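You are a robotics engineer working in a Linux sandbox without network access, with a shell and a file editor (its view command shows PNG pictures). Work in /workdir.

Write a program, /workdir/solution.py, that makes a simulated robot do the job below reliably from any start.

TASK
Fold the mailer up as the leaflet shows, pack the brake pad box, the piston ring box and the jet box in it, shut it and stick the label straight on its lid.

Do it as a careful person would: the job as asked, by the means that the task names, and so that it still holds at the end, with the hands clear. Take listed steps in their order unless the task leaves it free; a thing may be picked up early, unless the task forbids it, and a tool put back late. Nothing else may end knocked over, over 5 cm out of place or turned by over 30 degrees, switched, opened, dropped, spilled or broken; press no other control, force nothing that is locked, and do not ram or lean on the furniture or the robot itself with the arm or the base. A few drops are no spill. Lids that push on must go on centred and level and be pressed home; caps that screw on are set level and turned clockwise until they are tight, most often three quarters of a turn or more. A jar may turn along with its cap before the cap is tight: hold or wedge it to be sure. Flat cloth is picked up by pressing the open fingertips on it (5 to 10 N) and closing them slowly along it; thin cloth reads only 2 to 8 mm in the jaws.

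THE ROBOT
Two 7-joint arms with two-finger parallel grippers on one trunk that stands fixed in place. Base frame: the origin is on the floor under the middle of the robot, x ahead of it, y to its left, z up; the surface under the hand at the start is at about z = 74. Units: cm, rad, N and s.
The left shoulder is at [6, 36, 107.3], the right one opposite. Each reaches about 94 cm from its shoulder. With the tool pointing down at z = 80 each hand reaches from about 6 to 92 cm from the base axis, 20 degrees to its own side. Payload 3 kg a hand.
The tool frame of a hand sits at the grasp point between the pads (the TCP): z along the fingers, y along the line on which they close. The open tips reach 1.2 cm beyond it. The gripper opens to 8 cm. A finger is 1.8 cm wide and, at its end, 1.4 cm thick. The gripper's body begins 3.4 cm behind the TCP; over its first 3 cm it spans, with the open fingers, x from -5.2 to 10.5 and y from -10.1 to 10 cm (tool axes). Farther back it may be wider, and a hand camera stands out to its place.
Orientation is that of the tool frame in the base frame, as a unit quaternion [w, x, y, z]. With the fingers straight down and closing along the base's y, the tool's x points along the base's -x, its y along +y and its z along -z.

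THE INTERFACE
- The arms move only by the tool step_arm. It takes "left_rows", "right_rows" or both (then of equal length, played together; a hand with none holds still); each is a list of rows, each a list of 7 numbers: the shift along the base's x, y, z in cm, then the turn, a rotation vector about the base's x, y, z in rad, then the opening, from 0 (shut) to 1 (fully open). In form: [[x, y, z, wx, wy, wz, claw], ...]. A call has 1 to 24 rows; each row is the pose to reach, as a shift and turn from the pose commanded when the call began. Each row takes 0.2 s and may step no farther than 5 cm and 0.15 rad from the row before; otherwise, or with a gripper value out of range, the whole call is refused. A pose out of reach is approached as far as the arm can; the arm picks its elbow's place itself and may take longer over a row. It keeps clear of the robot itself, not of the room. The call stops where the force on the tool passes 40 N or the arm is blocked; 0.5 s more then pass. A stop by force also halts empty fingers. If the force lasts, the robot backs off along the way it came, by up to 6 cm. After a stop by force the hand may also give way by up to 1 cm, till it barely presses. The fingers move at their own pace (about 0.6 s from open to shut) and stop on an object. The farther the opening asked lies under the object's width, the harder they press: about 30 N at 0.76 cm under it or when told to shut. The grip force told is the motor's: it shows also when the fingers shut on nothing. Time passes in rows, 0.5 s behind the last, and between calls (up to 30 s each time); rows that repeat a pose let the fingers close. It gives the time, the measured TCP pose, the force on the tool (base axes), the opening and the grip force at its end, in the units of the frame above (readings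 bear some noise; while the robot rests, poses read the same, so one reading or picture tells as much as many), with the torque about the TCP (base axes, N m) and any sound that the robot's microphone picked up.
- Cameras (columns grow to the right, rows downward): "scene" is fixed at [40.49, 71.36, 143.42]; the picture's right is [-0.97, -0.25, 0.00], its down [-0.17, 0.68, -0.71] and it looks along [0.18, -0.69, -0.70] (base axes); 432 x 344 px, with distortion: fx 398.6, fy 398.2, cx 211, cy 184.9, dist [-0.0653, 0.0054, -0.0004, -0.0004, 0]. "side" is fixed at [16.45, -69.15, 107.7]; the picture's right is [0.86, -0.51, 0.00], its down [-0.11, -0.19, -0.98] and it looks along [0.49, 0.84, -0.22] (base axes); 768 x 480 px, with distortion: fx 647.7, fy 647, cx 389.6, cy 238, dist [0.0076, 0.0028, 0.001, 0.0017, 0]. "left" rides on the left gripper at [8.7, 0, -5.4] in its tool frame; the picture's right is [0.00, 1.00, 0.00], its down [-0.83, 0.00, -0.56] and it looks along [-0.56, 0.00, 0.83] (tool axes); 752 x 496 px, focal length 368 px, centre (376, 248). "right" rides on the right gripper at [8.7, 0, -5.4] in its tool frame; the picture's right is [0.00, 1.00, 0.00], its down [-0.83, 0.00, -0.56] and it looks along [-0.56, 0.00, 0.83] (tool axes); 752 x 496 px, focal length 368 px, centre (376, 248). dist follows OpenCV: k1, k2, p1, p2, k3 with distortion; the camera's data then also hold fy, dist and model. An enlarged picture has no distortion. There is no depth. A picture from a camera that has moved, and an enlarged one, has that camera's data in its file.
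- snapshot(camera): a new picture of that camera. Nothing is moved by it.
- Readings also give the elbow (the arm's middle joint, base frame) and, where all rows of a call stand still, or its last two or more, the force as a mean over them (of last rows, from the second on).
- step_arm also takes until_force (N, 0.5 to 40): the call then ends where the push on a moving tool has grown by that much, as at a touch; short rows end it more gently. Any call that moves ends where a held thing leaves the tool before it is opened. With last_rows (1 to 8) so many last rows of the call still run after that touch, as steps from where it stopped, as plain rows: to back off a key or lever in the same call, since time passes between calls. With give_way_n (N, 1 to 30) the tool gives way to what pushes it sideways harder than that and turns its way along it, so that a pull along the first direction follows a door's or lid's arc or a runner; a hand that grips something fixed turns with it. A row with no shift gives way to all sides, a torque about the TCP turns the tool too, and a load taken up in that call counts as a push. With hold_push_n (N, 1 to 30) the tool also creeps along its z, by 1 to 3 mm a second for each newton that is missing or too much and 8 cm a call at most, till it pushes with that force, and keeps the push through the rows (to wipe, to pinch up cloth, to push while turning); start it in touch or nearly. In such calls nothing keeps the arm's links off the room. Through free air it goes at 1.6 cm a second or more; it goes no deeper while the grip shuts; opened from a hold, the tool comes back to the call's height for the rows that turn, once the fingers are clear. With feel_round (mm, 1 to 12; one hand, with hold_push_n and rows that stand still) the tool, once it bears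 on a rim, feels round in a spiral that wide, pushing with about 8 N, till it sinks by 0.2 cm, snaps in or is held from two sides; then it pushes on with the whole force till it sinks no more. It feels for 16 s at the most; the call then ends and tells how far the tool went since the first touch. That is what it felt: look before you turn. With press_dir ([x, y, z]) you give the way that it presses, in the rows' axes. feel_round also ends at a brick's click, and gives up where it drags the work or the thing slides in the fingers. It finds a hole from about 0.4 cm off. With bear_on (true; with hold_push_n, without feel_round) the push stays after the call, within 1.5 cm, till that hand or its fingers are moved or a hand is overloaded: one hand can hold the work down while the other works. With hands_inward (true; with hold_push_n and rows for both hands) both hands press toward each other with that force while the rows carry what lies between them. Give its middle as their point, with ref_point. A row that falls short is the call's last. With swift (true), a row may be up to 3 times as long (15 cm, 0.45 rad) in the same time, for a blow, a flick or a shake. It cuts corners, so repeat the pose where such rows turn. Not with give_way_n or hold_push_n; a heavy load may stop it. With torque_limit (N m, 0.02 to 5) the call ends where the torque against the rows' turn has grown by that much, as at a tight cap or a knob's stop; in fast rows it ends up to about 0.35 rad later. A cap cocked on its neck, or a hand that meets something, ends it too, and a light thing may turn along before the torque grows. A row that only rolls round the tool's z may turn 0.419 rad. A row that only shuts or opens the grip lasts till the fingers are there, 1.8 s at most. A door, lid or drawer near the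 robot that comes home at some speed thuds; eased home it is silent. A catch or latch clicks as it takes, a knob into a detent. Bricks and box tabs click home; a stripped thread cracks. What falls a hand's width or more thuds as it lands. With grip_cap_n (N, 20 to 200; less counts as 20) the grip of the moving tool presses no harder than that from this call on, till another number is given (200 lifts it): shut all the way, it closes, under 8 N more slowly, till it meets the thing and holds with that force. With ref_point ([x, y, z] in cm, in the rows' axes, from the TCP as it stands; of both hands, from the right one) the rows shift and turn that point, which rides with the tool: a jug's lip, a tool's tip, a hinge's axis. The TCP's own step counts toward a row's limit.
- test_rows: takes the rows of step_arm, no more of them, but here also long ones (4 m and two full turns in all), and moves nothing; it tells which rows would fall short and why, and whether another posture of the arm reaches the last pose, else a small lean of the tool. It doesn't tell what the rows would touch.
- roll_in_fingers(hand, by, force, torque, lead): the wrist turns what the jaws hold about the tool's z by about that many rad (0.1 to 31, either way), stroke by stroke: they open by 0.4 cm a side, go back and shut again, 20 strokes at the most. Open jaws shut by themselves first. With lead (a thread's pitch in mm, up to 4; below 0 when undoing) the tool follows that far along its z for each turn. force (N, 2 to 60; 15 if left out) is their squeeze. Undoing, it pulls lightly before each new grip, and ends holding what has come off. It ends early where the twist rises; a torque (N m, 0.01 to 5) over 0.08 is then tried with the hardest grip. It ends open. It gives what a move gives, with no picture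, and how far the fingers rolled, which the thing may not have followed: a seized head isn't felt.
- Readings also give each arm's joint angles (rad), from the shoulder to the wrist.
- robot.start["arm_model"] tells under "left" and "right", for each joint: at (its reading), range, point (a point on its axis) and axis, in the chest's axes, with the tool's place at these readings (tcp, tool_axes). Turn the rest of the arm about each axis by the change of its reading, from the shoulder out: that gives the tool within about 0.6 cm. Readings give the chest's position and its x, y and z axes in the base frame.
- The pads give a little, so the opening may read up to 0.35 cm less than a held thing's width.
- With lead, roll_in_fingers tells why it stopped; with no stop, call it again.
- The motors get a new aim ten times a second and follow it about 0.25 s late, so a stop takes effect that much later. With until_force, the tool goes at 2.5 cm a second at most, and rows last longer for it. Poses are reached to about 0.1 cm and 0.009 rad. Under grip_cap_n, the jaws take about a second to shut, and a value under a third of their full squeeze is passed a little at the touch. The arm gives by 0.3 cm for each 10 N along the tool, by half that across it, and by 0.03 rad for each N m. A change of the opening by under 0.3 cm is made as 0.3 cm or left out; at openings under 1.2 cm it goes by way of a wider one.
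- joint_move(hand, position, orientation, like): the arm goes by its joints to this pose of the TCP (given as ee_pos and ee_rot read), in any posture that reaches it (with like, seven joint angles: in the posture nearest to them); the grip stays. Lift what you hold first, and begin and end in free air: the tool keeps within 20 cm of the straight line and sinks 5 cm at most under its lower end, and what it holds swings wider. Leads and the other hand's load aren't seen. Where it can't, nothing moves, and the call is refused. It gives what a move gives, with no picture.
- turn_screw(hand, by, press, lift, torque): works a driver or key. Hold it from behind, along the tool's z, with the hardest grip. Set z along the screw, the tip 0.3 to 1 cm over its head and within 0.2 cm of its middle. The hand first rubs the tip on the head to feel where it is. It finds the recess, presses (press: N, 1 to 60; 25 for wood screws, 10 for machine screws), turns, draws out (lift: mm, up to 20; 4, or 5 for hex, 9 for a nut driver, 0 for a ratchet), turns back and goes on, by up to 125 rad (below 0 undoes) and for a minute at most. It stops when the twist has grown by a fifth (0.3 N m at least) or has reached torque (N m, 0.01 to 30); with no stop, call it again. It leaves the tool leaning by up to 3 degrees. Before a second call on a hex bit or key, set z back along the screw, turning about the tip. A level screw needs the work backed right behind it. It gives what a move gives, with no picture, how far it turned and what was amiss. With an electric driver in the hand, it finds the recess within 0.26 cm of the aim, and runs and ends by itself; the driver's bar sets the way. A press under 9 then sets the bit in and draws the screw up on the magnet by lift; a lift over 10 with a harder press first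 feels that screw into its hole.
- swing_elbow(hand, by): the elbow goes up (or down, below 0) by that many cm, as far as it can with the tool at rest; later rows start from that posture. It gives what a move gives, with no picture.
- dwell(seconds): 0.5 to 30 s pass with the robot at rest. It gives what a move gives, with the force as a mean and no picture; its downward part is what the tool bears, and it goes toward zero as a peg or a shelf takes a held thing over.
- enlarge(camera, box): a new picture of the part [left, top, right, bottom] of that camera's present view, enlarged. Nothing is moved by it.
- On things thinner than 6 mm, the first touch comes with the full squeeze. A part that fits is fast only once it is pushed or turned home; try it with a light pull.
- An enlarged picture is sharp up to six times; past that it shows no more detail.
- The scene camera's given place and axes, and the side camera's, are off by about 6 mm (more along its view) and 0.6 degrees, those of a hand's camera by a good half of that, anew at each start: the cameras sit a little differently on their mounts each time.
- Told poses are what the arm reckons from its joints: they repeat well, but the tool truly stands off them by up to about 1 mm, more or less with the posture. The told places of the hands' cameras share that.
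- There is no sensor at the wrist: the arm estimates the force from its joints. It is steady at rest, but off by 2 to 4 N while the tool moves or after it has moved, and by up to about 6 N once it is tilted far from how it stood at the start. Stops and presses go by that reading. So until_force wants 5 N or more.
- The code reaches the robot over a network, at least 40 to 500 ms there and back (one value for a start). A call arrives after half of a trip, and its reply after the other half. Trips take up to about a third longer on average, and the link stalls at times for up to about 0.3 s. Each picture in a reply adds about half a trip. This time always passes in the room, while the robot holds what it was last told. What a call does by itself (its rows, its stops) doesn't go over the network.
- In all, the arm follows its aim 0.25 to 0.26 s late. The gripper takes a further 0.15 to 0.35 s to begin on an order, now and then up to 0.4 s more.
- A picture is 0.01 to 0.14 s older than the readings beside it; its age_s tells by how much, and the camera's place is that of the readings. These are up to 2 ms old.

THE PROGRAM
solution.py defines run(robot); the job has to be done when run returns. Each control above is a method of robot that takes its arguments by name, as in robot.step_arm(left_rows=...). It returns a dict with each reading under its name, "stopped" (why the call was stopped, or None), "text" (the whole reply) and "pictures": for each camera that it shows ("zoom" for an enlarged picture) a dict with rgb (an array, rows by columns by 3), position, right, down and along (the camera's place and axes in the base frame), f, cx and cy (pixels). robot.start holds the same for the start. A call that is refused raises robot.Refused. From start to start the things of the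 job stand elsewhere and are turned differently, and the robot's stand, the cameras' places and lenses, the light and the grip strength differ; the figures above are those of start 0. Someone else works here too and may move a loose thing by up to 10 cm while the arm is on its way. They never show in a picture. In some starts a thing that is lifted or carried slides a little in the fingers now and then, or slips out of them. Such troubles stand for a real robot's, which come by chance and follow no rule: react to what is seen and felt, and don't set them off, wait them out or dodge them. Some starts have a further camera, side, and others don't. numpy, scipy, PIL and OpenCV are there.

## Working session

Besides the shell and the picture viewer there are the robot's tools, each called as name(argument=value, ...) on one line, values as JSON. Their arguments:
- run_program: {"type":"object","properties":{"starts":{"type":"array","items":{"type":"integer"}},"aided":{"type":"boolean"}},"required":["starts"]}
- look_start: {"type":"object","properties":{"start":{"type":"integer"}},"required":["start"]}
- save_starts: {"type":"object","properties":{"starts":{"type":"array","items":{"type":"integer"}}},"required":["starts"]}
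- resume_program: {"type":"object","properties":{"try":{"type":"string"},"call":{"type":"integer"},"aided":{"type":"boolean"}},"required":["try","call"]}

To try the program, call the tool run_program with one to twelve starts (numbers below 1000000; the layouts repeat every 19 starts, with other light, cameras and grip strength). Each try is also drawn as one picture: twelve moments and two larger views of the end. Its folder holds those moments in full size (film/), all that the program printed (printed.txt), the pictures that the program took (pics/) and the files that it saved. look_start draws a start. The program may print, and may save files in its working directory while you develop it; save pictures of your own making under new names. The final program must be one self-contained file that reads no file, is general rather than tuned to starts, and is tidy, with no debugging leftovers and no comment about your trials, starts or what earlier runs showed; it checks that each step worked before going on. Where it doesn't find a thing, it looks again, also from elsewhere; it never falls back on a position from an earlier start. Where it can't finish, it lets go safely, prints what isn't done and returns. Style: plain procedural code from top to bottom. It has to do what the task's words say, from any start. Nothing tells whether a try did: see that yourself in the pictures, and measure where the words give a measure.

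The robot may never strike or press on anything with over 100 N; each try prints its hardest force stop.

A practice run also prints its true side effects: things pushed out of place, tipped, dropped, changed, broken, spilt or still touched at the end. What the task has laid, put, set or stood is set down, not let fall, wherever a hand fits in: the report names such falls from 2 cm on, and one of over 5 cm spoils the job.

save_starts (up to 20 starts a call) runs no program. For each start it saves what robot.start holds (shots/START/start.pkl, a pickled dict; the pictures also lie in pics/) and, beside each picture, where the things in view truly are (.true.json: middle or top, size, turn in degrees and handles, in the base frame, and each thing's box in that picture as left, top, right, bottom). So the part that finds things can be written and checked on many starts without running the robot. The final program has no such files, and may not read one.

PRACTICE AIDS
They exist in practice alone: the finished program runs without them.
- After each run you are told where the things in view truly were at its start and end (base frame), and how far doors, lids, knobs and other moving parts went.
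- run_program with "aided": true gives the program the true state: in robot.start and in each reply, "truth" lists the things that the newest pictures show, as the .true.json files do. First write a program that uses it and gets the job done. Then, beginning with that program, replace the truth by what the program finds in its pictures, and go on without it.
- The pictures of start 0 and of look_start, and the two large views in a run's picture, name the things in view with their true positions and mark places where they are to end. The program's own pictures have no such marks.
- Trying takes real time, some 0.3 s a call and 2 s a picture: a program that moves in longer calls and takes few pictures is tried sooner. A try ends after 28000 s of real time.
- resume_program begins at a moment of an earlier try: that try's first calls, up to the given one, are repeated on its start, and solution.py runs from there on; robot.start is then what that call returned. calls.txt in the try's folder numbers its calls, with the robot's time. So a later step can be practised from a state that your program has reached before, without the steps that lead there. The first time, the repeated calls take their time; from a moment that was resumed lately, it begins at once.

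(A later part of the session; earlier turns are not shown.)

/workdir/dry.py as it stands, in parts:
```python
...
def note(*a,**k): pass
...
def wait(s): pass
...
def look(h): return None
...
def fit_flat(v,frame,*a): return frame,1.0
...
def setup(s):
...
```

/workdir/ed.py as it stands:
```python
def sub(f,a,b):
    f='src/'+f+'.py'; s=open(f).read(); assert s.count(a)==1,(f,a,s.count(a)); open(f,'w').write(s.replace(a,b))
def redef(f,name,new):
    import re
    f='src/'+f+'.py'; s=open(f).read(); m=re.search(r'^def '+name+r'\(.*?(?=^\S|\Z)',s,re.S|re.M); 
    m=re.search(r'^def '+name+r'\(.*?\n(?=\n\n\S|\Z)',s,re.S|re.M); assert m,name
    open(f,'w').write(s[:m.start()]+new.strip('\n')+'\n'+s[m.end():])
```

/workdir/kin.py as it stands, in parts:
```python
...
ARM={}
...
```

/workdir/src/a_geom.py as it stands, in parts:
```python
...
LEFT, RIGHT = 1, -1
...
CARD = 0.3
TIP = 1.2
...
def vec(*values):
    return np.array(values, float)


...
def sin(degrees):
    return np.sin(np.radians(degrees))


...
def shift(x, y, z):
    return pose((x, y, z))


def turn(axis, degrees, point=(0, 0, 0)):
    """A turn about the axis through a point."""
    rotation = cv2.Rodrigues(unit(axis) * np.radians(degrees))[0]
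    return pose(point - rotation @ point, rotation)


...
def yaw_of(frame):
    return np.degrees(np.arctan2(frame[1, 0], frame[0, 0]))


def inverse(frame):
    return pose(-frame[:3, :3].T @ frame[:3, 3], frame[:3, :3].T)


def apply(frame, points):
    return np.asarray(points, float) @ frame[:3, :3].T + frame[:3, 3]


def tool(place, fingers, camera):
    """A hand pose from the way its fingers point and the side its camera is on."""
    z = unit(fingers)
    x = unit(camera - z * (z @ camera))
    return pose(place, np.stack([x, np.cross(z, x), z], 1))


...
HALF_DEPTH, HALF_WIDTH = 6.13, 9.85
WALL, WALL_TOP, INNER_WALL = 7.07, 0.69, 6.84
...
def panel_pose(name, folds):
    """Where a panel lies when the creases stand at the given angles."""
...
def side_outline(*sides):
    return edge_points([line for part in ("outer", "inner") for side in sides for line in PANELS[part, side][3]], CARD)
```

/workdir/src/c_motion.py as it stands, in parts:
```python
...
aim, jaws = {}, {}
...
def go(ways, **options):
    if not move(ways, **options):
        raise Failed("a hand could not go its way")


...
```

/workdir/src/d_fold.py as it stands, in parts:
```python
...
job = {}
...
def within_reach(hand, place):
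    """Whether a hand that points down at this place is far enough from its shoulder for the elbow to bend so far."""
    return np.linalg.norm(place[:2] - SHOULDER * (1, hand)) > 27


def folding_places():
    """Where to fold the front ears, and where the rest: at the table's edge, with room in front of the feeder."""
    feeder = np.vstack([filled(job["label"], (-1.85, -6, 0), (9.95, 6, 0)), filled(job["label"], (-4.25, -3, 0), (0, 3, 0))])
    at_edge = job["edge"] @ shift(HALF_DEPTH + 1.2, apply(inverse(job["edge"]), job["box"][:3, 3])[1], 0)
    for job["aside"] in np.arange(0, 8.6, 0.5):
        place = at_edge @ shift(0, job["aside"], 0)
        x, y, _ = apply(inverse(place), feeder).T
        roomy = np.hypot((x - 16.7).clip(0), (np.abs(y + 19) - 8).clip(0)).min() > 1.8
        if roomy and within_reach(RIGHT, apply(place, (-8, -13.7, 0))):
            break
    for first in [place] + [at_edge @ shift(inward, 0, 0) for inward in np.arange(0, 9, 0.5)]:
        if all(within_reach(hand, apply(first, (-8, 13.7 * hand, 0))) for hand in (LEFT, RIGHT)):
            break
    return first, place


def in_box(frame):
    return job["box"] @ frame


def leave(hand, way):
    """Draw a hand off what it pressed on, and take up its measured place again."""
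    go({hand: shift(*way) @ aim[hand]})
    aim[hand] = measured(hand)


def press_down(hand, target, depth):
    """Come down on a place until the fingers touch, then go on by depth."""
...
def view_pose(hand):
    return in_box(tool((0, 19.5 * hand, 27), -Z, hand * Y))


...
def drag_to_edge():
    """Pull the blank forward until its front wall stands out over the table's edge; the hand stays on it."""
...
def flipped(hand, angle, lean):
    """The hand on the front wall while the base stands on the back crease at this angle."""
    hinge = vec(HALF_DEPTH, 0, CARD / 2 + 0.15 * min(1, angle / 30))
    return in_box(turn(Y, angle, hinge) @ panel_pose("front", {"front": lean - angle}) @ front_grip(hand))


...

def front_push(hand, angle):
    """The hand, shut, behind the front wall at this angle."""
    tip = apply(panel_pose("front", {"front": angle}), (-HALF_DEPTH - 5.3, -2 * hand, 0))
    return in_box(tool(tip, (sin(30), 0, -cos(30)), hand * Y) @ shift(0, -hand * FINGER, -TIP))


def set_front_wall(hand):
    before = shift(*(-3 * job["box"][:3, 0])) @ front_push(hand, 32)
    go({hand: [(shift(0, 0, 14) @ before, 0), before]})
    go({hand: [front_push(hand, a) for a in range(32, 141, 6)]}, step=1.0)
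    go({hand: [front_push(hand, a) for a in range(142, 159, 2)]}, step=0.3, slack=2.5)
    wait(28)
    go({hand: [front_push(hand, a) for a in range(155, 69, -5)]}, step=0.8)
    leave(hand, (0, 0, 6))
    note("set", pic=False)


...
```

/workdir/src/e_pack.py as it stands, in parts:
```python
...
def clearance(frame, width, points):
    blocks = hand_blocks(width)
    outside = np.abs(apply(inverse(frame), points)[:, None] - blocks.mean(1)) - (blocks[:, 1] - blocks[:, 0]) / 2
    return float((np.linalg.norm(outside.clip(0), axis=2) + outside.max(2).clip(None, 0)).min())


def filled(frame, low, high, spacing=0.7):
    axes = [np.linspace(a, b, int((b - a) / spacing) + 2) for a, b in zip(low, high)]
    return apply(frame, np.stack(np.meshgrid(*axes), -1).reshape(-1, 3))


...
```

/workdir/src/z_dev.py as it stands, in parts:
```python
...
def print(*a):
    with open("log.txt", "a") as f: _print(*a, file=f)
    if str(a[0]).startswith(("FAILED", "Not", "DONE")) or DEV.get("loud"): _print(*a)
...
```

run_program(starts=[3,9,11,16,17,18], aided=true)

```text
start 3: the program ran to its end; ended at 55 s after 48 calls; force stops 1, the hardest at 40 N; side effects: parcel front is still touched; parcel label feed is still touched; picture: runs/058_start3/film.png
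truly, at the start (base frame, cm): mailer middle [48.6, -11.9, 74.1], turned -72.0 degrees; brake pad box middle [54.6, 18.9, 74.9], turned -107.0 degrees; mailer inside top [49.0, -11.7, 74.3], turned -72.0 degrees; piston ring box middle [74.1, 15.2, 74.8], turned 80.0 degrees; jet box middle [64.2, 17.4, 74.8], turned 9.0 degrees; label middle [60.6, -40.9, 81.5], turned -61.0 degrees; mailer right outer wall middle [52.8, -24.6, 74.1], turned to 0.0 degrees (shut 90.0, open 0.0); mailer right wall top middle [54.1, -28.3, 74.2], turned to -0.0 degrees (shut 90.0, open 0.0); mailer right front ear middle [43.4, -26.5, 74.1], turned to -0.0 degrees (shut 90.0, open 0.0); mailer right inner wall middle [55.3, -31.9, 74.1], turned to -0.0 degrees (shut 90.0, open 0.0); mailer left inner wall middle [42.0, 8.2, 74.1], turned to 0.0 degrees (shut 90.0, open 0.0); mailer right back ear middle [61.6, -20.5, 74.2], turned to 0.0 degrees (shut 90.0, open 0.0); mailer left wall top middle [43.2, 4.5, 74.1], turned to 0.0 degrees (shut 90.0, open 0.0); label feeder middle [64.2, -38.9, 77.7], turned -61.0 degrees; mailer front wall middle [39.4, -14.9, 74.1], turned to 0.0 degrees (shut 90.0, open 0.0); mailer left back ear middle [53.8, 2.8, 74.2], turned to 0.0 degrees (shut 90.0, open 0.0)
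truly, at the end (base frame, cm): mailer middle [33.9, -16.0, 75.2], turned -90.0 degrees; brake pad box middle [54.6, 18.9, 74.9], turned -107.0 degrees; mailer inside top [34.4, -16.0, 75.3], turned -90.0 degrees; piston ring box middle [74.1, 15.2, 74.8], turned 80.0 degrees; jet box middle [64.2, 17.4, 74.8], turned 9.0 degrees; label middle [60.6, -40.9, 81.5], turned -61.0 degrees; mailer left front ear middle [27.7, -3.7, 79.4], turned to 0.0 degrees (shut 90.0, open 0.0); mailer front wall middle [27.8, -16.0, 79.5], turned to 81.6 degrees (shut 90.0, open 0.0); mailer tuck flap middle [62.3, -15.9, 74.2], turned to 0.0 degrees (shut 90.0, open 0.0); mailer left outer wall middle [33.9, -2.6, 75.2], turned to 0.0 degrees (shut 90.0, open 0.0); mailer right lid wing middle [53.2, -27.3, 74.2], turned to 1.2 degrees (shut 90.0, open 0.0); mailer lid middle [53.1, -15.9, 74.2], turned to 2.4 degrees (shut 90.0, open 0.0); mailer left wall top middle [33.9, 1.3, 75.2], turned to -0.0 degrees (shut 90.0, open 0.0); label feeder middle [64.2, -38.9, 77.7], turned -61.0 degrees; mailer left inner wall middle [33.9, 5.1, 75.2], turned to 0.0 degrees (shut 90.0, open 0.0); mailer left back ear middle [43.4, -3.7, 74.3], turned to 0.0 degrees (shut 90.0, open 0.0)
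truly, parts that move: mailer right outer wall turns from 90 (shut) to 0 (open) degrees: 0 at the start, 0 to 0.9 on the way, 0 at the end; mailer right wall top turns from 90 (shut) to 0 (open) degrees: -0 at the start, -0 to 0.1 on the way, 0.1 at the end; mailer right front ear turns from 90 (shut) to 0 (open) degrees: -0 at the start, -0 to 1.4 on the way, 1.3 at the end; mailer right inner wall turns from 90 (shut) to 0 (open) degrees: -0 at the start, -0 to -0 on the way, 0 at the end; mailer left inner wall turns from 90 (shut) to 0 (open) degrees: 0 at the start, 0 to 0 on the way, 0 at the end; mailer right back ear turns from 90 (shut) to 0 (open) degrees: 0 at the start, 0 to 1.4 on the way, 1.3 at the end; mailer left wall top turns from 90 (shut) to 0 (open) degrees: 0 at the start, 0 to 0 on the way, -0 at the end; mailer front wall turns from 90 (shut) to 0 (open) degrees: 0 at the start, 0 to 88.5 on the way, 81.6 at the end
FAILED in crease_back_wall a hand could not go its way [736, 628, 545]

start 9: the program ran to its end; ended at 100 s after 52 calls; force stops 1, the hardest at 40 N; side effects: parcel front is still touched; picture: runs/058_start9/film.png
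truly, at the start (base frame, cm): mailer middle [36.4, 14.7, 74.1], turned -100.0 degrees; brake pad box middle [54.9, 31.3, 74.9], turned -80.0 degrees; mailer inside top [36.8, 14.7, 74.3], turned -100.0 degrees; piston ring box middle [70.5, 35.0, 74.8], turned 149.0 degrees; jet box middle [69.9, 25.4, 74.8], turned 162.0 degrees; label middle [53.0, -18.5, 81.5], turned -111.0 degrees; label feeder middle [56.7, -20.0, 77.7], turned -111.0 degrees; mailer left inner wall middle [40.1, 35.5, 74.1], turned to 0.0 degrees (shut 90.0, open 0.0); mailer leaflet middle [82.4, 7.5, 88.5], turned -91.0 degrees; mailer left wall top middle [39.4, 31.8, 74.1], turned to 0.0 degrees (shut 90.0, open 0.0); mailer right lid wing middle [53.4, 0.2, 74.1], turned to 0.0 degrees (shut 90.0, open 0.0); mailer left outer wall middle [38.8, 27.9, 74.1], turned to 0.0 degrees (shut 90.0, open 0.0); mailer left back ear middle [48.0, 25.1, 74.1], turned to 0.0 degrees (shut 90.0, open 0.0); mailer tuck flap middle [64.4, 9.8, 74.1], turned to -0.0 degrees (shut 90.0, open 0.0); mailer right back ear middle [43.7, 1.0, 74.1], turned to 0.0 degrees (shut 90.0, open 0.0); mailer left front ear middle [29.1, 28.5, 74.1], turned to -0.0 degrees (shut 90.0, open 0.0)
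truly, at the end (base frame, cm): mailer middle [40.7, 15.4, 74.2], turned -90.0 degrees; brake pad box middle [54.8, 32.7, 74.9], turned -94.0 degrees; mailer inside top [41.1, 15.4, 74.3], turned -90.0 degrees; piston ring box middle [70.5, 35.0, 74.8], turned 149.0 degrees; jet box middle [69.9, 25.4, 74.8], turned 162.0 degrees; label middle [53.0, -18.5, 81.5], turned -111.0 degrees; mailer right front ear middle [34.4, 3.1, 77.6], turned to -0.0 degrees (shut 90.0, open 0.0); mailer front wall middle [34.4, 15.4, 77.7], turned to 88.2 degrees (shut 90.0, open 0.0); mailer right outer wall middle [40.7, 2.0, 74.2], turned to 0.2 degrees (shut 90.0, open 0.0); mailer right wall top middle [40.7, -1.9, 74.2], turned to -0.0 degrees (shut 90.0, open 0.0); mailer right back ear middle [48.4, 3.1, 77.2], turned to 0.0 degrees (shut 90.0, open 0.0); mailer back wall middle [48.4, 15.4, 77.3], turned to 62.9 degrees (shut 90.0, open 0.0); mailer right inner wall middle [40.7, -5.8, 74.2], turned to -0.0 degrees (shut 90.0, open 0.0); mailer left front ear middle [34.5, 27.6, 77.6], turned to 1.3 degrees (shut 90.0, open 0.0); mailer right lid wing middle [52.8, 4.0, 85.8], turned to 0.5 degrees (shut 90.0, open 0.0); mailer lid middle [52.8, 15.4, 85.8], turned to -0.0 degrees (shut 90.0, open 0.0)
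truly, parts that move: mailer left inner wall turns from 90 (shut) to 0 (open) degrees: 0 at the start, 0 to 0 on the way, 0 at the end; mailer left wall top turns from 90 (shut) to 0 (open) degrees: 0 at the start, 0 to 0.1 on the way, 0.1 at the end; mailer right lid wing turns from 90 (shut) to 0 (open) degrees: 0 at the start, 0 to 0.5 on the way, 0.5 at the end; mailer left outer wall turns from 90 (shut) to 0 (open) degrees: 0 at the start, -0.1 to 0.4 on the way, 0 at the end; mailer left back ear turns from 90 (shut) to 0 (open) degrees: 0 at the start, 0 to 1.3 on the way, 1.3 at the end; mailer tuck flap turns from 90 (shut) to 0 (open) degrees: -0 at the start, -0 to 0.1 on the way, 0 at the end; mailer right back ear turns from 90 (shut) to 0 (open) degrees: 0 at the start, 0 to 0.2 on the way, 0 at the end; mailer left front ear turns from 90 (shut) to 0 (open) degrees: -0 at the start, -0 to 1.4 on the way, 1.3 at the end
FAILED in crease_back_wall a hand could not go its way [745, 545]

start 11: the program ran to its end; ended at 121 s after 62 calls; force stops 0; side effects: none; picture: runs/058_start11/film.png
truly, at the start (base frame, cm): mailer middle [41.0, 7.0, 74.1], turned -99.0 degrees; brake pad box middle [53.4, 37.1, 74.9], turned 31.0 degrees; mailer inside top [41.4, 7.0, 74.3], turned -99.0 degrees; piston ring box middle [64.3, 39.6, 74.8], turned 86.0 degrees; jet box middle [67.1, 29.5, 74.8], turned 60.0 degrees; label middle [53.5, -20.7, 81.5], turned -75.0 degrees; mailer right back ear middle [48.5, -6.6, 74.1], turned to 0.0 degrees (shut 90.0, open 0.0); mailer right outer wall middle [38.9, -6.2, 74.1], turned to 0.0 degrees (shut 90.0, open 0.0); mailer right lid wing middle [58.2, -7.2, 74.1], turned to 0.0 degrees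 (shut 90.0, open 0.0); label feeder middle [57.5, -19.7, 77.7], turned -75.0 degrees; mailer back wall middle [50.6, 5.5, 74.1], turned to -0.0 degrees (shut 90.0, open 0.0); mailer right wall top middle [38.3, -10.0, 74.1], turned to 0.0 degrees (shut 90.0, open 0.0); mailer right inner wall middle [37.7, -13.8, 74.1], turned to 0.0 degrees (shut 90.0, open 0.0); mailer lid middle [60.0, 4.0, 74.1], turned to -0.0 degrees (shut 90.0, open 0.0); mailer left inner wall middle [44.3, 27.9, 74.1], turned to 0.0 degrees (shut 90.0, open 0.0); mailer right front ear middle [29.6, -3.6, 74.1], turned to -0.0 degrees (shut 90.0, open 0.0)
truly, at the end (base frame, cm): mailer middle [37.3, 7.5, 74.1], turned -90.0 degrees; brake pad box middle [53.4, 37.1, 74.9], turned 31.0 degrees; mailer inside top [37.7, 7.5, 74.3], turned -90.0 degrees; piston ring box middle [64.3, 39.6, 74.8], turned 86.0 degrees; jet box middle [67.1, 29.5, 74.8], turned 60.0 degrees; label middle [53.5, -20.7, 81.5], turned -75.0 degrees; mailer right front ear middle [28.5, -4.7, 76.4], turned to 0.0 degrees (shut 90.0, open 0.0); mailer right lid wing middle [49.3, -3.9, 85.9], turned to 0.2 degrees (shut 90.0, open 0.0); mailer right wall top middle [37.2, -9.8, 74.2], turned to 0.0 degrees (shut 90.0, open 0.0); mailer right outer wall middle [37.2, -5.9, 74.2], turned to 0.2 degrees (shut 90.0, open 0.0); mailer right back ear middle [44.9, -4.8, 77.2], turned to 0.1 degrees (shut 90.0, open 0.0); mailer right inner wall middle [37.2, -13.6, 74.2], turned to -0.0 degrees (shut 90.0, open 0.0); mailer left lid wing middle [49.4, 18.8, 85.9], turned to 1.3 degrees (shut 90.0, open 0.0); mailer front wall middle [28.5, 7.5, 76.5], turned to 42.0 degrees (shut 90.0, open 0.0); mailer lid middle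 [49.4, 7.5, 85.8], turned to 0.5 degrees (shut 90.0, open 0.0); mailer tuck flap middle [53.5, 7.4, 94.0], turned to 0.2 degrees (shut 90.0, open 0.0)
truly, parts that move: mailer right back ear turns from 90 (shut) to 0 (open) degrees: 0 at the start, 0 to 0.1 on the way, 0.1 at the end; mailer right outer wall turns from 90 (shut) to 0 (open) degrees: 0 at the start, 0 to 0.2 on the way, 0.2 at the end; mailer right lid wing turns from 90 (shut) to 0 (open) degrees: 0 at the start, 0 to 0.2 on the way, 0.2 at the end; mailer back wall turns from 90 (shut) to 0 (open) degrees: -0 at the start, -0.1 to 132.7 on the way, 62.8 at the end; mailer right wall top turns from 90 (shut) to 0 (open) degrees: 0 at the start, 0 to 0 on the way, 0 at the end; mailer right inner wall turns from 90 (shut) to 0 (open) degrees: 0 at the start, 0 to 0 on the way, -0 at the end; mailer lid turns from 90 (shut) to 0 (open) degrees: -0 at the start, -0 to 3.5 on the way, 0.5 at the end; mailer left inner wall turns from 90 (shut) to 0 (open) degrees: 0 at the start, 0 to 0 on the way, -0 at the end
FAILED in crease_back_wall a hand could not go its way [749, 545]

start 16: the program ran to its end; ended at 125 s after 62 calls; force stops 0; side effects: none; picture: runs/058_start16/film.png
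truly, at the start (base frame, cm): mailer middle [40.5, -6.9, 74.1], turned -99.0 degrees; brake pad box middle [57.3, 16.9, 74.9], turned 71.0 degrees; mailer inside top [40.9, -7.0, 74.3], turned -99.0 degrees; piston ring box middle [68.6, 14.4, 74.8], turned 147.0 degrees; jet box middle [60.0, 8.4, 74.8], turned -85.0 degrees; label middle [56.4, -37.9, 81.5], turned -70.0 degrees; mailer right back ear middle [48.1, -20.5, 74.1], turned to 0.0 degrees (shut 90.0, open 0.0); label feeder middle [60.2, -36.5, 77.7], turned -70.0 degrees; mailer right inner wall middle [37.3, -27.8, 74.1], turned to 0.0 degrees (shut 90.0, open 0.0); mailer right wall top middle [37.9, -24.0, 74.1], turned to 0.0 degrees (shut 90.0, open 0.0); mailer right outer wall middle [38.5, -20.2, 74.1], turned to 0.0 degrees (shut 90.0, open 0.0); mailer right lid wing middle [57.8, -21.1, 74.1], turned to 0.0 degrees (shut 90.0, open 0.0); mailer back wall middle [50.1, -8.4, 74.1], turned to -0.0 degrees (shut 90.0, open 0.0); mailer right front ear middle [29.2, -17.6, 74.1], turned to -0.0 degrees (shut 90.0, open 0.0); mailer lid middle [59.5, -9.8, 74.1], turned to -0.0 degrees (shut 90.0, open 0.0); mailer left inner wall middle [43.7, 13.9, 74.1], turned to 0.0 degrees (shut 90.0, open 0.0)
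truly, at the end (base frame, cm): mailer middle [33.3, -3.5, 74.1], turned -90.0 degrees; brake pad box middle [57.3, 16.9, 74.9], turned 71.0 degrees; mailer inside top [33.7, -3.5, 74.3], turned -90.0 degrees; piston ring box middle [68.6, 14.4, 74.8], turned 147.0 degrees; jet box middle [60.1, 9.0, 74.8], turned -92.0 degrees; label middle [56.4, -37.9, 81.5], turned -70.0 degrees; mailer right lid wing middle [45.3, -14.9, 85.8], turned to 0.4 degrees (shut 90.0, open 0.0); mailer right front ear middle [24.6, -15.6, 76.5], turned to 0.0 degrees (shut 90.0, open 0.0); mailer left lid wing middle [45.5, 7.8, 85.9], turned to 1.2 degrees (shut 90.0, open 0.0); mailer right wall top middle [33.2, -20.7, 74.2], turned to 0.1 degrees (shut 90.0, open 0.0); mailer right outer wall middle [33.2, -16.9, 74.2], turned to 0.2 degrees (shut 90.0, open 0.0); mailer right back ear middle [40.9, -15.8, 77.2], turned to 0.0 degrees (shut 90.0, open 0.0); mailer right inner wall middle [33.1, -24.6, 74.2], turned to 0.1 degrees (shut 90.0, open 0.0); mailer lid middle [45.4, -3.5, 85.8], turned to 0.0 degrees (shut 90.0, open 0.0); mailer front wall middle [24.6, -3.4, 76.6], turned to 43.9 degrees (shut 90.0, open 0.0); mailer tuck flap middle [49.6, -3.6, 94.0], turned to 0.1 degrees (shut 90.0, open 0.0)
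truly, parts that move: mailer right back ear turns from 90 (shut) to 0 (open) degrees: 0 at the start, -0.1 to 0.2 on the way, 0 at the end; mailer right inner wall turns from 90 (shut) to 0 (open) degrees: 0 at the start, 0 to 0.1 on the way, 0.1 at the end; mailer right wall top turns from 90 (shut) to 0 (open) degrees: 0 at the start, 0 to 0.1 on the way, 0.1 at the end; mailer right outer wall turns from 90 (shut) to 0 (open) degrees: 0 at the start, -0.7 to 0.2 on the way, 0.2 at the end; mailer right lid wing turns from 90 (shut) to 0 (open) degrees: 0 at the start, 0 to 0.4 on the way, 0.4 at the end; mailer back wall turns from 90 (shut) to 0 (open) degrees: -0 at the start, -0 to 134.4 on the way, 62.9 at the end; mailer right front ear turns from 90 (shut) to 0 (open) degrees: -0 at the start, -0 to -0 on the way, 0 at the end; mailer lid turns from 90 (shut) to 0 (open) degrees: -0 at the start, -0 to 2.3 on the way, 0 at the end
FAILED in crease_back_wall a hand could not go its way [749, 545]

start 17: the program ran to its end; ended at 98 s after 62 calls; force stops 0; side effects: none; picture: runs/058_start17/film.png
truly, at the start (base frame, cm): mailer middle [41.1, -2.2, 74.1], turned -86.0 degrees; brake pad box middle [52.9, 29.2, 74.9], turned -86.0 degrees; mailer inside top [41.5, -2.2, 74.3], turned -86.0 degrees; piston ring box middle [67.9, 18.8, 74.8], turned -25.0 degrees; jet box middle [53.3, 22.0, 74.8], turned -87.0 degrees; label middle [58.8, -26.2, 81.5], turned -108.0 degrees; mailer left inner wall middle [39.8, 18.8, 74.1], turned to 0.0 degrees (shut 90.0, open 0.0); mailer left back ear middle [49.9, 10.6, 74.1], turned to 0.0 degrees (shut 90.0, open 0.0); label feeder middle [62.6, -27.4, 77.7], turned -108.0 degrees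; mailer left wall top middle [40.1, 15.0, 74.1], turned to 0.0 degrees (shut 90.0, open 0.0); mailer left lid wing middle [59.7, 10.3, 74.1], turned to 0.0 degrees (shut 90.0, open 0.0); mailer left outer wall middle [40.3, 11.1, 74.1], turned to 0.0 degrees (shut 90.0, open 0.0); mailer right lid wing middle [61.1, -12.4, 74.1], turned to 0.0 degrees (shut 90.0, open 0.0); mailer left front ear middle [30.8, 9.4, 74.1], turned to -0.0 degrees (shut 90.0, open 0.0); mailer right back ear middle [51.4, -13.9, 74.1], turned to 0.0 degrees (shut 90.0, open 0.0); mailer back wall middle [50.8, -1.7, 74.1], turned to -0.0 degrees (shut 90.0, open 0.0)
truly, at the end (base frame, cm): mailer middle [33.3, -1.9, 74.1], turned -90.0 degrees; brake pad box middle [52.9, 29.2, 74.9], turned -86.0 degrees; mailer inside top [33.7, -1.9, 74.3], turned -90.0 degrees; piston ring box middle [67.9, 18.8, 74.8], turned -25.0 degrees; jet box middle [53.3, 22.0, 74.8], turned -87.0 degrees; label middle [58.8, -26.2, 81.5], turned -108.0 degrees; mailer left lid wing middle [45.1, 9.5, 86.0], turned to 0.2 degrees (shut 90.0, open 0.0); mailer left front ear middle [24.5, 10.3, 76.4], turned to 0.0 degrees (shut 90.0, open 0.0); mailer right lid wing middle [45.2, -13.3, 86.0], turned to 1.3 degrees (shut 90.0, open 0.0); mailer left wall top middle [33.2, 15.3, 74.2], turned to 0.0 degrees (shut 90.0, open 0.0); mailer left outer wall middle [33.3, 11.5, 74.2], turned to 0.2 degrees (shut 90.0, open 0.0); mailer left back ear middle [41.0, 10.3, 77.2], turned to 0.1 degrees (shut 90.0, open 0.0); mailer left inner wall middle [33.2, 19.2, 74.2], turned to 0.0 degrees (shut 90.0, open 0.0); mailer lid middle [45.2, -1.9, 85.9], turned to 2.6 degrees (shut 90.0, open 0.0); mailer front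 wall middle [24.5, -2.0, 76.5], turned to 41.4 degrees (shut 90.0, open 0.0); mailer tuck flap middle [49.0, -1.9, 94.3], turned to -0.0 degrees (shut 90.0, open 0.0)
truly, parts that move: mailer left inner wall turns from 90 (shut) to 0 (open) degrees: 0 at the start, 0 to 0 on the way, 0 at the end; mailer left back ear turns from 90 (shut) to 0 (open) degrees: 0 at the start, 0 to 0.1 on the way, 0.1 at the end; mailer left wall top turns from 90 (shut) to 0 (open) degrees: 0 at the start, 0 to 0 on the way, 0 at the end; mailer left lid wing turns from 90 (shut) to 0 (open) degrees: 0 at the start, 0 to 0.2 on the way, 0.2 at the end; mailer left outer wall turns from 90 (shut) to 0 (open) degrees: 0 at the start, -0.1 to 0.5 on the way, 0.2 at the end; mailer right lid wing turns from 90 (shut) to 0 (open) degrees: 0 at the start, 0 to 1.4 on the way, 1.3 at the end; mailer left front ear turns from 90 (shut) to 0 (open) degrees: -0 at the start, -0 to -0 on the way, 0 at the end; mailer right back ear turns from 90 (shut) to 0 (open) degrees: 0 at the start, 0 to 1.5 on the way, 1.3 at the end
FAILED in crease_back_wall a hand could not go its way [749, 545]

start 18: the program ran to its end; ended at 107 s after 56 calls; force stops 0; side effects: none; picture: runs/058_start18/film.png
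truly, at the start (base frame, cm): mailer middle [36.3, -1.9, 74.1], turned -100.0 degrees; brake pad box middle [52.8, 22.4, 74.9], turned -3.0 degrees; mailer inside top [36.7, -1.9, 74.3], turned -100.0 degrees; piston ring box middle [65.9, 21.7, 74.8], turned -139.0 degrees; jet box middle [59.7, 13.0, 74.8], turned -101.0 degrees; label middle [51.9, -28.8, 81.5], turned -112.0 degrees; label feeder middle [55.6, -30.3, 77.7], turned -112.0 degrees; mailer right lid wing middle [53.3, -16.4, 74.1], turned to 0.0 degrees (shut 90.0, open 0.0); mailer right back ear middle [43.6, -15.6, 74.1], turned to 0.0 degrees (shut 90.0, open 0.0); mailer lid middle [55.2, -5.2, 74.1], turned to -0.0 degrees (shut 90.0, open 0.0); mailer tuck flap middle [64.3, -6.8, 74.1], turned to -0.0 degrees (shut 90.0, open 0.0); mailer right wall top middle [33.3, -18.9, 74.1], turned to 0.0 degrees (shut 90.0, open 0.0); mailer back wall middle [45.9, -3.6, 74.1], turned to -0.0 degrees (shut 90.0, open 0.0); mailer right inner wall middle [32.6, -22.7, 74.1], turned to 0.0 degrees (shut 90.0, open 0.0); mailer right outer wall middle [34.0, -15.1, 74.1], turned to 0.0 degrees (shut 90.0, open 0.0); mailer left inner wall middle [39.9, 18.9, 74.1], turned to 0.0 degrees (shut 90.0, open 0.0)
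truly, at the end (base frame, cm): mailer middle [33.7, -1.2, 74.1], turned -90.0 degrees; brake pad box middle [52.8, 22.4, 74.9], turned -3.0 degrees; mailer inside top [34.1, -1.2, 74.3], turned -90.0 degrees; piston ring box middle [65.9, 21.7, 74.8], turned -139.0 degrees; jet box middle [59.7, 13.0, 74.8], turned -101.0 degrees; label middle [51.9, -28.8, 81.5], turned -112.0 degrees; mailer right front ear middle [25.0, -13.3, 76.5], turned to 0.0 degrees (shut 90.0, open 0.0); mailer right lid wing middle [45.7, -12.6, 85.9], turned to 0.2 degrees (shut 90.0, open 0.0); mailer left lid wing middle [45.8, 10.1, 85.9], turned to 1.3 degrees (shut 90.0, open 0.0); mailer right wall top middle [33.6, -18.4, 74.2], turned to -0.0 degrees (shut 90.0, open 0.0); mailer right outer wall middle [33.6, -14.6, 74.2], turned to 0.1 degrees (shut 90.0, open 0.0); mailer right back ear middle [41.3, -13.5, 77.2], turned to 0.0 degrees (shut 90.0, open 0.0); mailer right inner wall middle [33.6, -22.3, 74.2], turned to -0.0 degrees (shut 90.0, open 0.0); mailer front wall middle [25.0, -1.1, 76.6], turned to 43.6 degrees (shut 90.0, open 0.0); mailer lid middle [45.8, -1.2, 85.8], turned to -0.0 degrees (shut 90.0, open 0.0); mailer tuck flap middle [49.9, -1.3, 94.0], turned to 0.1 degrees (shut 90.0, open 0.0)
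truly, parts that move: mailer right lid wing turns from 90 (shut) to 0 (open) degrees: 0 at the start, 0 to 0.2 on the way, 0.2 at the end; mailer right back ear turns from 90 (shut) to 0 (open) degrees: 0 at the start, -0.1 to 0.3 on the way, 0 at the end; mailer lid turns from 90 (shut) to 0 (open) degrees: -0 at the start, -0 to 2.4 on the way, -0 at the end; mailer tuck flap turns from 90 (shut) to 0 (open) degrees: -0 at the start, -0 to 0.1 on the way, 0.1 at the end; mailer right wall top turns from 90 (shut) to 0 (open) degrees: 0 at the start, 0 to 0 on the way, -0 at the end; mailer back wall turns from 90 (shut) to 0 (open) degrees: -0 at the start, -0 to 134.4 on the way, 63.3 at the end; mailer right inner wall turns from 90 (shut) to 0 (open) degrees: 0 at the start, 0 to 0 on the way, -0 at the end; mailer right outer wall turns from 90 (shut) to 0 (open) degrees: 0 at the start, -0.4 to 0.3 on the way, 0.1 at the end
FAILED in crease_back_wall a hand could not go its way [749, 545]
```

```bash
cd /workdir && for s in 3 9 11 16 17 18; do echo "== $s"; grep -v "blank:\|survey\|label:" runs/058_start$s/log.txt | cut -c1-200 | tail -6; done; cat > jl.py <<'E'
import sys,numpy as np
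np.set_printoptions(precision=2,suppress=True,linewidth=200)
d=sys.argv[1]; a,b=int(sys.argv[2]),int(sys.argv[3]); h=sys.argv[4]
for l in open(f'runs/{d}/joints.txt'):
    w=l.split(); n=int(w[0])
    if a<=n<=b:
        v=np.array(w[2:],float); v=v[:14] if h=='L' else v[14:]
        print(n,w[1][:12],v[:7],np.round(v[7:10]))
E
python3 jl.py 058_start18 20 56 R; python3 -c "
from kin import *
print(ARM[-1]['rng'].T)"
```

```text
== 3
[39] pinch the front wall: F=66 M=[ 0.5  0.1  0.1 -1.9  0. ]  | L[ 3 -3  0] 0.38 R[ 0 -2 12] 7.97
  #47 stopped in row 1 (right hand): the force on the tool passed its limit  stops so far: 1, the hardest at 40 N 
FAILED in crease_back_wall a hand could not go its way [736, 628, 545]
[48] failed: F=82 lid=2 M=[0.3 0.5 1.2 0.  7. ]  | L[ 0 -1  0] 0.29 R[ 0 -1  0] 0.00
== 9
[33] pinch the front wall: F=67 M=[0.6 0.  0.  1.1 0. ]  | L[ 0  0 16] 7.98 R[2 0 3] 0.29
[45] flipped: B=134 F=-35 M=[ 10.9  -0.2   4.5   0.  134. ]  | L[1 1 7] 0.00 R[ 4 -2  9] 0.27
  #51 stopped in row 9 (right hand): the force on the tool passed its limit  stops so far: 1, the hardest at 40 N 
FAILED in crease_back_wall a hand could not go its way [745, 545]
[52] failed: B=63 F=88 M=[ 0.3 -0.2  0.1  0.   0. ]  | L[-1  1 -1] 0.00 R[-1  0  2] 0.27
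== 11
[39] pinch the front wall: F=69 M=[-0.  -0.1  0.2  0.9  0. ]  | L[ 4  3 14] 8.00 R[-1  2  3] 0.29
[51] flipped: B=132 F=-33 M=[ 10.8  -0.1   4.7  -1.  133. ]  | L[3 4 8] 0.00 R[1 1 6] 0.29
  #61  right hand out of reach, approached as far as the arm can: row 9 (row 9: joint 5, 6 at its end (1 is at the shoulder); short by 1.3 cm and 0.035 rad)
FAILED in crease_back_wall a hand could not go its way [749, 545]
[62] failed: F=42 M=[ 0.2 -0.1  0.1  0.   0. ]  | L[0 2 0] 8.00 R[ 0 -1  1] 8.00
== 16
[39] pinch the front wall: F=62 M=[ 0.7 -0.   0.1  3.2  0. ]  | L[ 2 -1 12] 7.96 R[3 3 5] 0.48
[51] flipped: B=134 F=-37 M=[ 10.8  -0.6   4.6   0.  135. ]  | L[ 2 -1 10] 0.00 R[ 6  2 11] 0.28
  #61  right hand out of reach, approached as far as the arm can: row 10 (row 10: joint 6, 7 at its end (1 is at the shoulder); short by 2.0 cm and 0.052 rad)
FAILED in crease_back_wall a hand could not go its way [749, 545]
[62] failed: F=44 M=[ 0.3 -0.7  0.1  0.   0. ]  | L[0 0 1] 8.00 R[ 0  1 -1] 7.96
== 17
[39] pinch the front wall: F=69 M=[ 0.   0.   0.1 -1.   0. ]  | L[ 2 -1  0] 0.30 R[ 4  1 14] 7.99
[51] flipped: B=132 F=-33 M=[ 10.8   0.1   4.6   0.  132. ]  | L[0 5 6] 0.30 R[ 2  0 11] 0.00
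  #61  left hand out of reach, approached as far as the arm can: row 9 (row 9: joint 5, 6 at its end (1 is at the shoulder); short by 0.6 cm and 0.017 rad)
FAILED in crease_back_wall a hand could not go its way [749, 545]
[62] failed: F=41 lid=3 M=[0.3 0.2 0.  0.  0. ]  | L[1 3 0] 7.99 R[ 0 -2  1] 7.99
== 18
[33] pinch the front wall: F=66 M=[ 0.6 -0.1  0.   0.7  0. ]  | L[-2  2 16] 7.98 R[3 3 6] 0.30
[45] flipped: B=134 F=-35 M=[ 10.9  -0.2   4.5   0.  134. ]  | L[-1  2  9] 0.00 R[ 7  1 10] 0.27
  #55  right hand out of reach, approached as far as the arm can: row 9 (row 9: joint 6 at its end (1 is at the shoulder); short by 0.4 cm and 0.017 rad)
FAILED in crease_back_wall a hand could not go its way [749, 545]
[56] failed: F=44 M=[ 0.6 -0.2  0.   0.   0. ]  | L[0 2 0] 7.98 R[0 0 0] 8.02
22 press_down [ 0.51 -0.71 -0.01  2.88 -0.01  0.97 -0.89] [ 33. -21. 101.]
23 drag_to_edge [ 0.51 -0.71 -0.01  2.88 -0.01  0.97 -0.89] [ 33. -21. 101.]
24 press_down [ 0.51 -0.71 -0.01  2.88 -0.01  0.97 -0.89] [ 33. -21. 101.]
27 take_front_w [ 1.06  0.42  0.31  2.86  0.98 -0.56 -1.04] [25. -7. 78.]
28 take_front_w [ 1.29  0.55 -0.02  2.85  0.59 -0.57 -0.71] [26. -7. 75.]
29 take_front_w [ 1.34  0.32 -0.14  2.9   0.68 -0.41 -0.89] [29. -8. 80.]
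30 take_front_w [ 1.38  0.34 -0.13  2.9   0.72 -0.42 -0.88] [28. -8. 79.]
31 take_front_w [ 1.39  0.35 -0.12  2.9   0.73 -0.43 -0.87] [27. -7. 79.]
32 pinch [ 1.42  0.36 -0.13  2.89  0.76 -0.44 -0.89] [27. -7. 79.]
34 take_front_w [ 0.43  0.21  0.4   2.89  0.02 -0.1  -0.61] [29. -8. 80.]
35 leave [ 0.39  0.21  0.44  2.89  0.01 -0.09 -0.6 ] [29. -8. 80.]
36 crease_back_ [ 0.39  0.21  0.44  2.89  0.01 -0.09 -0.6 ] [29. -8. 80.]
37 crease_back_ [ 0.1   0.15  0.71  2.9  -0.02 -0.02 -0.58] [29. -8. 82.]
38 crease_back_ [ 0.24  0.11  0.74  2.98  0.05 -0.08 -0.47] [24. -7. 82.]
39 crease_back_ [-0.11  0.13  0.97  2.98 -0.13 -0.05 -0.59] [25. -8. 82.]
40 crease_back_ [-0.11  0.13  0.97  2.98 -0.13 -0.05 -0.59] [25. -8. 82.]
41 press_down [-0.11  0.13  0.97  2.98 -0.13 -0.05 -0.59] [25. -8. 82.]
42 crease_back_ [-0.11  0.13  0.97  2.98 -0.13 -0.05 -0.59] [25. -8. 82.]
43 press_down [-0.1   0.13  0.97  2.98 -0.13 -0.05 -0.59] [25. -8. 82.]
44 crease_back_ [-0.68  0.5   1.2   2.37 -0.38  0.67 -0.77] [47. -8. 89.]
47 crease_back_ [-1.29  0.42  1.9   2.72 -0.37  0.56 -0.61] [35. -8. 92.]
48 leave [-1.28  0.42  1.9   2.72 -0.37  0.56 -0.61] [35. -8. 92.]
49 crease_back_ [-1.28  0.42  1.9   2.72 -0.37  0.56 -0.61] [35. -8. 92.]
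50 crease_back_ [-0.02  0.14  0.89  2.97 -0.09 -0.06 -0.62] [25. -8. 81.]
51 crease_back_ [ 0.26  0.21  0.57  2.92 -0.09 -0.1  -0.68] [27. -8. 80.]
52 crease_back_ [ 2.41  0.8  -0.8   3.01  0.29 -0.56 -0.08] [24. -8. 79.]
53 crease_back_ [ 2.41  0.79 -0.81  3.01  0.28 -0.55 -0.09] [24. -8. 79.]
54 crease_back_ [ 2.43  0.46 -0.58  3.04  1.08 -0.51 -0.75] [20. -9. 83.]
55 crease_back_ [ 1.22 -0.2  -0.33  2.6   2.78 -0.57 -3.55] [ 29. -17.  95.]
[[-2.86234 -1.72788 -2.86234  0.10472 -2.86234 -0.57596 -3.64774]
 [ 2.86234  1.72788  2.86234  3.03687  2.86234  3.12414  2.07694]]
```

```bash
cd /workdir && python3 jl.py 058_start9 26 52 R | cut -c1-90; tail -3 runs/058_start9/calls.txt | cut -c1-300
```

```text
27 take_front_w [ 1.78  0.51 -0.61  2.45 -0.81  0.05  0.65] [25. 10. 78.]
28 take_front_w [ 1.77  0.64 -0.62  2.4  -0.81 -0.05  0.68] [26.  9. 75.]
29 take_front_w [ 1.64  0.46 -0.57  2.44 -0.82  0.06  0.53] [29.  9. 80.]
30 take_front_w [ 1.68  0.48 -0.59  2.44 -0.82  0.05  0.57] [28.  9. 79.]
31 take_front_w [ 1.71  0.48 -0.59  2.44 -0.83  0.05  0.59] [27.  9. 79.]
32 pinch [ 1.72  0.48 -0.61  2.44 -0.84  0.07  0.59] [28.  9. 79.]
34 take_front_w [ 0.76  0.41  0.26  2.44 -0.36  0.14 -0.07] [29.  9. 80.]
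35 leave [ 0.75  0.41  0.27  2.45 -0.35  0.14 -0.07] [29.  9. 80.]
36 crease_back_ [ 0.75  0.41  0.27  2.45 -0.35  0.14 -0.07] [29.  9. 80.]
37 crease_back_ [ 0.69  0.37  0.33  2.47 -0.32  0.17 -0.1 ] [29.  9. 82.]
38 crease_back_ [ 0.84  0.34  0.29  2.51 -0.35  0.14  0.05] [24. 10. 82.]
39 crease_back_ [ 0.67  0.34  0.41  2.52 -0.34  0.16 -0.18] [25.  9. 82.]
40 crease_back_ [ 0.67  0.34  0.41  2.52 -0.34  0.16 -0.19] [25.  9. 82.]
41 press_down [ 0.67  0.34  0.41  2.52 -0.34  0.16 -0.18] [25.  9. 82.]
42 crease_back_ [ 0.68  0.34  0.41  2.52 -0.34  0.16 -0.18] [25.  9. 82.]
43 press_down [ 0.68  0.34  0.4   2.52 -0.34  0.16 -0.18] [25.  9. 82.]
44 crease_back_ [ 0.22  0.49  0.59  2.02 -0.06  0.7  -0.76] [47.  9. 89.]
47 crease_back_ [ 0.22  0.21  0.73  2.33  0.08  0.56 -0.68] [35.  9. 92.]
48 leave [ 0.22  0.21  0.73  2.33  0.08  0.56 -0.68] [35.  9. 92.]
49 crease_back_ [ 0.22  0.21  0.73  2.33  0.07  0.56 -0.68] [35.  9. 92.]
50 crease_back_ [ 0.67  0.36  0.41  2.52 -0.34  0.15 -0.19] [25.  9. 81.]
51 crease_back_ [ 0.54  0.47  0.38  2.37 -0.36  0.2  -0.35] [34.  9. 80.]
50 96.5 s step_arm
51 99.2 s step_arm
52 99.5 s enlarge
```

View /workdir/runs/058_start9/m0.jpg

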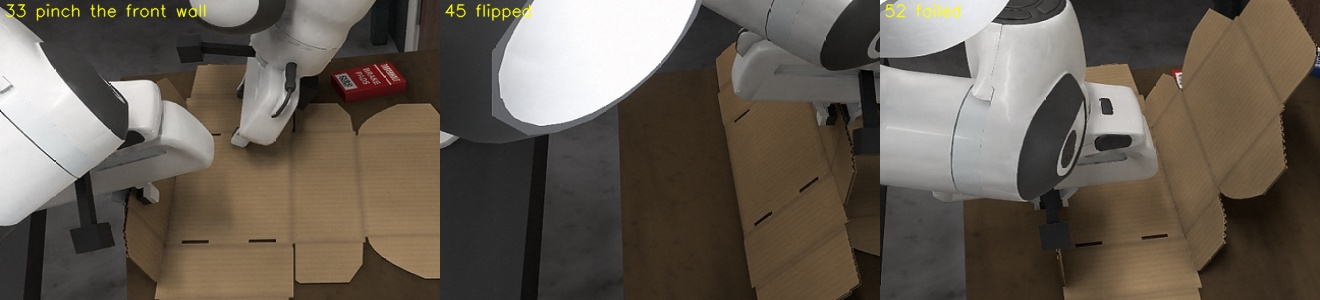

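```bash
cd /workdir && python3 - <<'E'
from ed import *
redef('d_fold','folding_places','''
def feeder_in(frame):
    """Points that cover the label and its feeder from above, in this frame."""
    parts = (((-1.85, -6, 0), (9.95, 6, 0)), ((-4.25, -3, 0), (0, 3, 0)))
    return apply(inverse(frame), np.vstack([filled(job["label"], *part) for part in parts]))


def flipping_place():
    """Where to flip the base: so far forward that the tuck flap is within reach and the side wall clears the feeder."""
    askew = max(0, yaw_of(inverse(job["edge"]) @ job["box"]))
    for pull in np.arange(0, 20, 0.5):
        place = job["box"] @ shift(-pull, 0, 0) @ turn(Z, -askew, vec(28, 0, 0))
        crease = apply(place, (HALF_DEPTH, 0, 0))[0]
        x, y, _ = feeder_in(place).T
        if crease < job["edge"][0, 3] + 5 or crease < 45 and np.all((x > 16.5) | (y < -26.5)):
            break
    return place


def folding_places(middle):
    """Where to fold the front ears, and where the rest: at the table's edge, with room in front of the feeder."""
    at_edge = job["edge"] @ shift(HALF_DEPTH + 1.2, apply(inverse(job["edge"]), middle)[1], 0)
    for job["aside"] in np.arange(0, 8.6, 0.5):
        place = at_edge @ shift(0, job["aside"], 0)
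        x, y, _ = feeder_in(place).T
        roomy = np.hypot((x - 16.7).clip(0), (np.abs(y + 19) - 8).clip(0)).min() > 1.8
        if roomy and within_reach(RIGHT, apply(place, (-8, -13.7, 0))):
            break
    for first in [place] + [at_edge @ shift(inward, 0, 0) for inward in np.arange(0, 9, 0.5)]:
        if all(within_reach(hand, apply(first, (-8, 13.7 * hand, 0))) for hand in (LEFT, RIGHT)):
            break
    return first, place
''')
redef('d_fold','crease_back_wall','''
def flap_pin(hand):
    return tool((28.3, 5.7 * hand, CARD + TIP + 0.3), (-sin(12), -hand * sin(8), -1), (-1, -0.6 * hand, 0))


def crease_back_wall():
    """Hold the tuck flap down and swing the base over by its front wall, so that the back wall stays raised."""
    hand = job["first"]
    pin = -hand
    leave(pin, (2, 0, 9))
    go({pin: (in_box(tool((6, 22 * pin, 22), -Z, -X)), 0)})
    go({hand: flipped(hand, 10, 90)})
    first, job["place"] = folding_places(job["box"][:3, 3])
    job["box"] = flipping_place()
    go({hand: flipped(hand, 10, 90)}, step=1.5, spin=0.06)
    spot = in_box(flap_pin(pin))
    go({pin: [in_box(tool((22, 13 * pin, 17), -Z, -X)), shift(0, 0, 7) @ spot]})
    press_down(pin, spot, 0.55)
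    go({hand: [flipped(hand, a, 90 + a / 14) for a in range(16, 137, 8)]})
    note("flipped")
    wait(20)
    go({hand: [flipped(hand, a, 90 + a / 14) for a in range(130, 79, -10)]})
    leave(pin, (0, 0, 2))
    go({pin: [shift(0, 0, 8) @ spot, in_box(tool((24, 15 * pin, 16), -Z, -X)), in_box(tool((10, 32 * pin, 25), -Z, -X))]})
    go({hand: [flipped(hand, a, 90 + a / 14) for a in range(72, 7, -8)]})
    job["box"] = first
    go({hand: flipped(hand, 8, 90)}, step=1.5, spin=0.06)
    go({hand: flipped(hand, 1.5, 90)}, step=0.4)
    let_go = shift(*(-1.8 * job["box"][:3, 0])) @ aim[hand]
    go({hand: [(None, 4), (None, 8), (None, 8), let_go, shift(0, 0, 6) @ let_go]}, step=1.5)
    go({h: (view_pose(h), 8) for h in (LEFT, RIGHT)})
    job["box"], share = fit_flat([look(LEFT), look(RIGHT)], job["box"], side_outline(LEFT, RIGHT))
    note("down", share=share, aside=job["aside"])
''')
redef('d_fold','front_push','''
def front_push(hand, angle):
    """The hand, shut and upright, against the front wall's edge or, once that has passed the top, on its face."""
    folded = panel_pose("front", {"front": angle})
    tip = apply(folded, (-HALF_DEPTH - WALL, 0, 0)) - 1.77 * Z if angle < 90 else apply(folded, (-HALF_DEPTH - 5.3, 0, 0))
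    return in_box(tool(tip + (-0.9, hand, TIP), -Z, -X))
''')
sub('d_fold','before = shift(*(-3 * job["box"][:3, 0])) @ front_push(hand, 32)','before = shift(*(-1.5 * job["box"][:3, 0])) @ front_push(hand, 32)')
E
cat > t_room.py <<'E'
import sys; sys.argv=['x','[]']
exec(open('dry.py').read().split("if __name__")[0])
for s in range(19):
    setup(s); job['label']=W['label']; e=job['edge'][0,3]; ym=job['box'][1,3]
    drag_to_edge(); h=job['first']; p0=job['box']; a,b=folding_places(p0[:3,3]); p=flipping_place()
    fe=np.vstack([apply(shift(0,0,-z),apply(p,feeder_in(p))) for z in (0,2,4,6)])
    c=min(clearance(shift(0,0,u)@p@flap_pin(-h),0,fe) for u in (0,3,6))
    x,y,_=feeder_in(p).T
    print(s,'e%.0f ym%.0f'%(e,ym),'LR'[h<0],'flip at',np.round(p[:2,3]-(e,ym),1),'yaw %.0f'%yaw_of(p),'pin',np.round((p@flap_pin(-h))[:2,3]),'clear %.1f'%c,'flap %.1f'%np.maximum(x-14.5,-y-24.8).min(),'A',np.round(a[:2,3]-(e,ym),1),'B',np.round(b[:2,3]-(e,ym),1))
E
python3 t_room.py
```

```text
0 e36 ym1 L flip at [3. 1.] yaw -0 pin [67. -4.] clear 5.4 flap 13.1 A [7.3 0. ] B [7.3 0. ]
1 e36 ym-10 R flip at [3.5 2.8] yaw -19 pin [ 68. -11.] clear 11.3 flap 14.6 A [7.3 3.5] B [7.3 3.5]
2 e31 ym0 R flip at [7.9 0.6] yaw -9 pin [67.  2.] clear 14.7 flap 10.0 A [7.3 0. ] B [7.3 0. ]
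3 e36 ym-12 L flip at [3.2 6. ] yaw -0 pin [ 67. -12.] clear 8.0 flap 4.9 A [7.3 6.5] B [7.3 6.5]
4 e31 ym4 R flip at [7.7 0.1] yaw -2 pin [67.  9.] clear 15.2 flap 7.2 A [7.3 0. ] B [7.3 0. ]
5 e36 ym-10 R flip at [3.2 2.5] yaw -17 pin [ 68. -10.] clear 12.6 flap 22.3 A [7.3 0. ] B [7.3 0. ]
6 e31 ym1 R flip at [8.  0.9] yaw -12 pin [68.  2.] clear 11.5 flap 6.2 A [7.3 6.5] B [7.3 6.5]
7 e41 ym3 R flip at [-1.4  2.1] yaw -10 pin [68.  6.] clear 14.5 flap 19.9 A [7.3 0. ] B [7.3 0. ]
8 e36 ym-2 R flip at [3.1 1.2] yaw -10 pin [68. -0.] clear 16.1 flap 15.3 A [7.3 0. ] B [7.3 0. ]
9 e26 ym15 R flip at [10.8  0. ] yaw -10 pin [65. 15.] clear 21.3 flap 3.6 A [14.3  0. ] B [7.3 0. ]
10 e31 ym-6 L flip at [7.2 3.3] yaw -0 pin [66. -8.] clear 5.9 flap 2.0 A [7.3 8. ] B [7.3 8. ]
11 e26 ym7 R flip at [10.   0.3] yaw -9 pin [64.  9.] clear 11.9 flap 2.5 A [10.8  0. ] B [7.3 6.5]
12 e31 ym-6 L flip at [7.8 2.5] yaw -0 pin [67. -9.] clear 1.0 flap 2.4 A [7.3 8.5] B [7.3 8.5]
13 e31 ym-2 R flip at [8.4 1.4] yaw -18 pin [68. -4.] clear 8.4 flap 8.3 A [7.3 5.5] B [7.3 5.5]
14 e36 ym-7 L flip at [2.8 2.3] yaw 0 pin [ 67. -10.] clear 9.1 flap 16.2 A [7.3 0. ] B [7.3 0. ]
15 e31 ym7 R flip at [8.2 1.5] yaw -19 pin [68.  4.] clear 11.7 flap 11.3 A [7.3 0. ] B [7.3 0. ]
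16 e26 ym-7 R flip at [12.2  0. ] yaw -9 pin [67. -6.] clear 14.1 flap 3.5 A [7.3 4. ] B [7.3 4. ]
17 e26 ym-2 L flip at [11.4  2. ] yaw -0 pin [65. -6.] clear 4.3 flap 2.6 A [7.3 0. ] B [7.3 0. ]
18 e26 ym-2 R flip at [9.2 0.3] yaw -10 pin [64. -1.] clear 15.6 flap 2.3 A [7.3 0. ] B [7.3 6.5]
```

```bash
cd /workdir && python3 build.py ".." "{'cam':'scene','boxes':True}" && cat > lg.sh <<'E'
#!/bin/bash
# lg.sh RUN [n] : last lines of each start's log
for d in runs/$1_start*; do echo "== $d"; grep -v "blank:\|survey\|\] label:\|hover\|chosen\|opened\|\] fit\|pressed:" $d/log.txt | cut -c1-${3:-170} | tail -${2:-5}; done
E
chmod +x lg.sh
```

```text
(no output)
```

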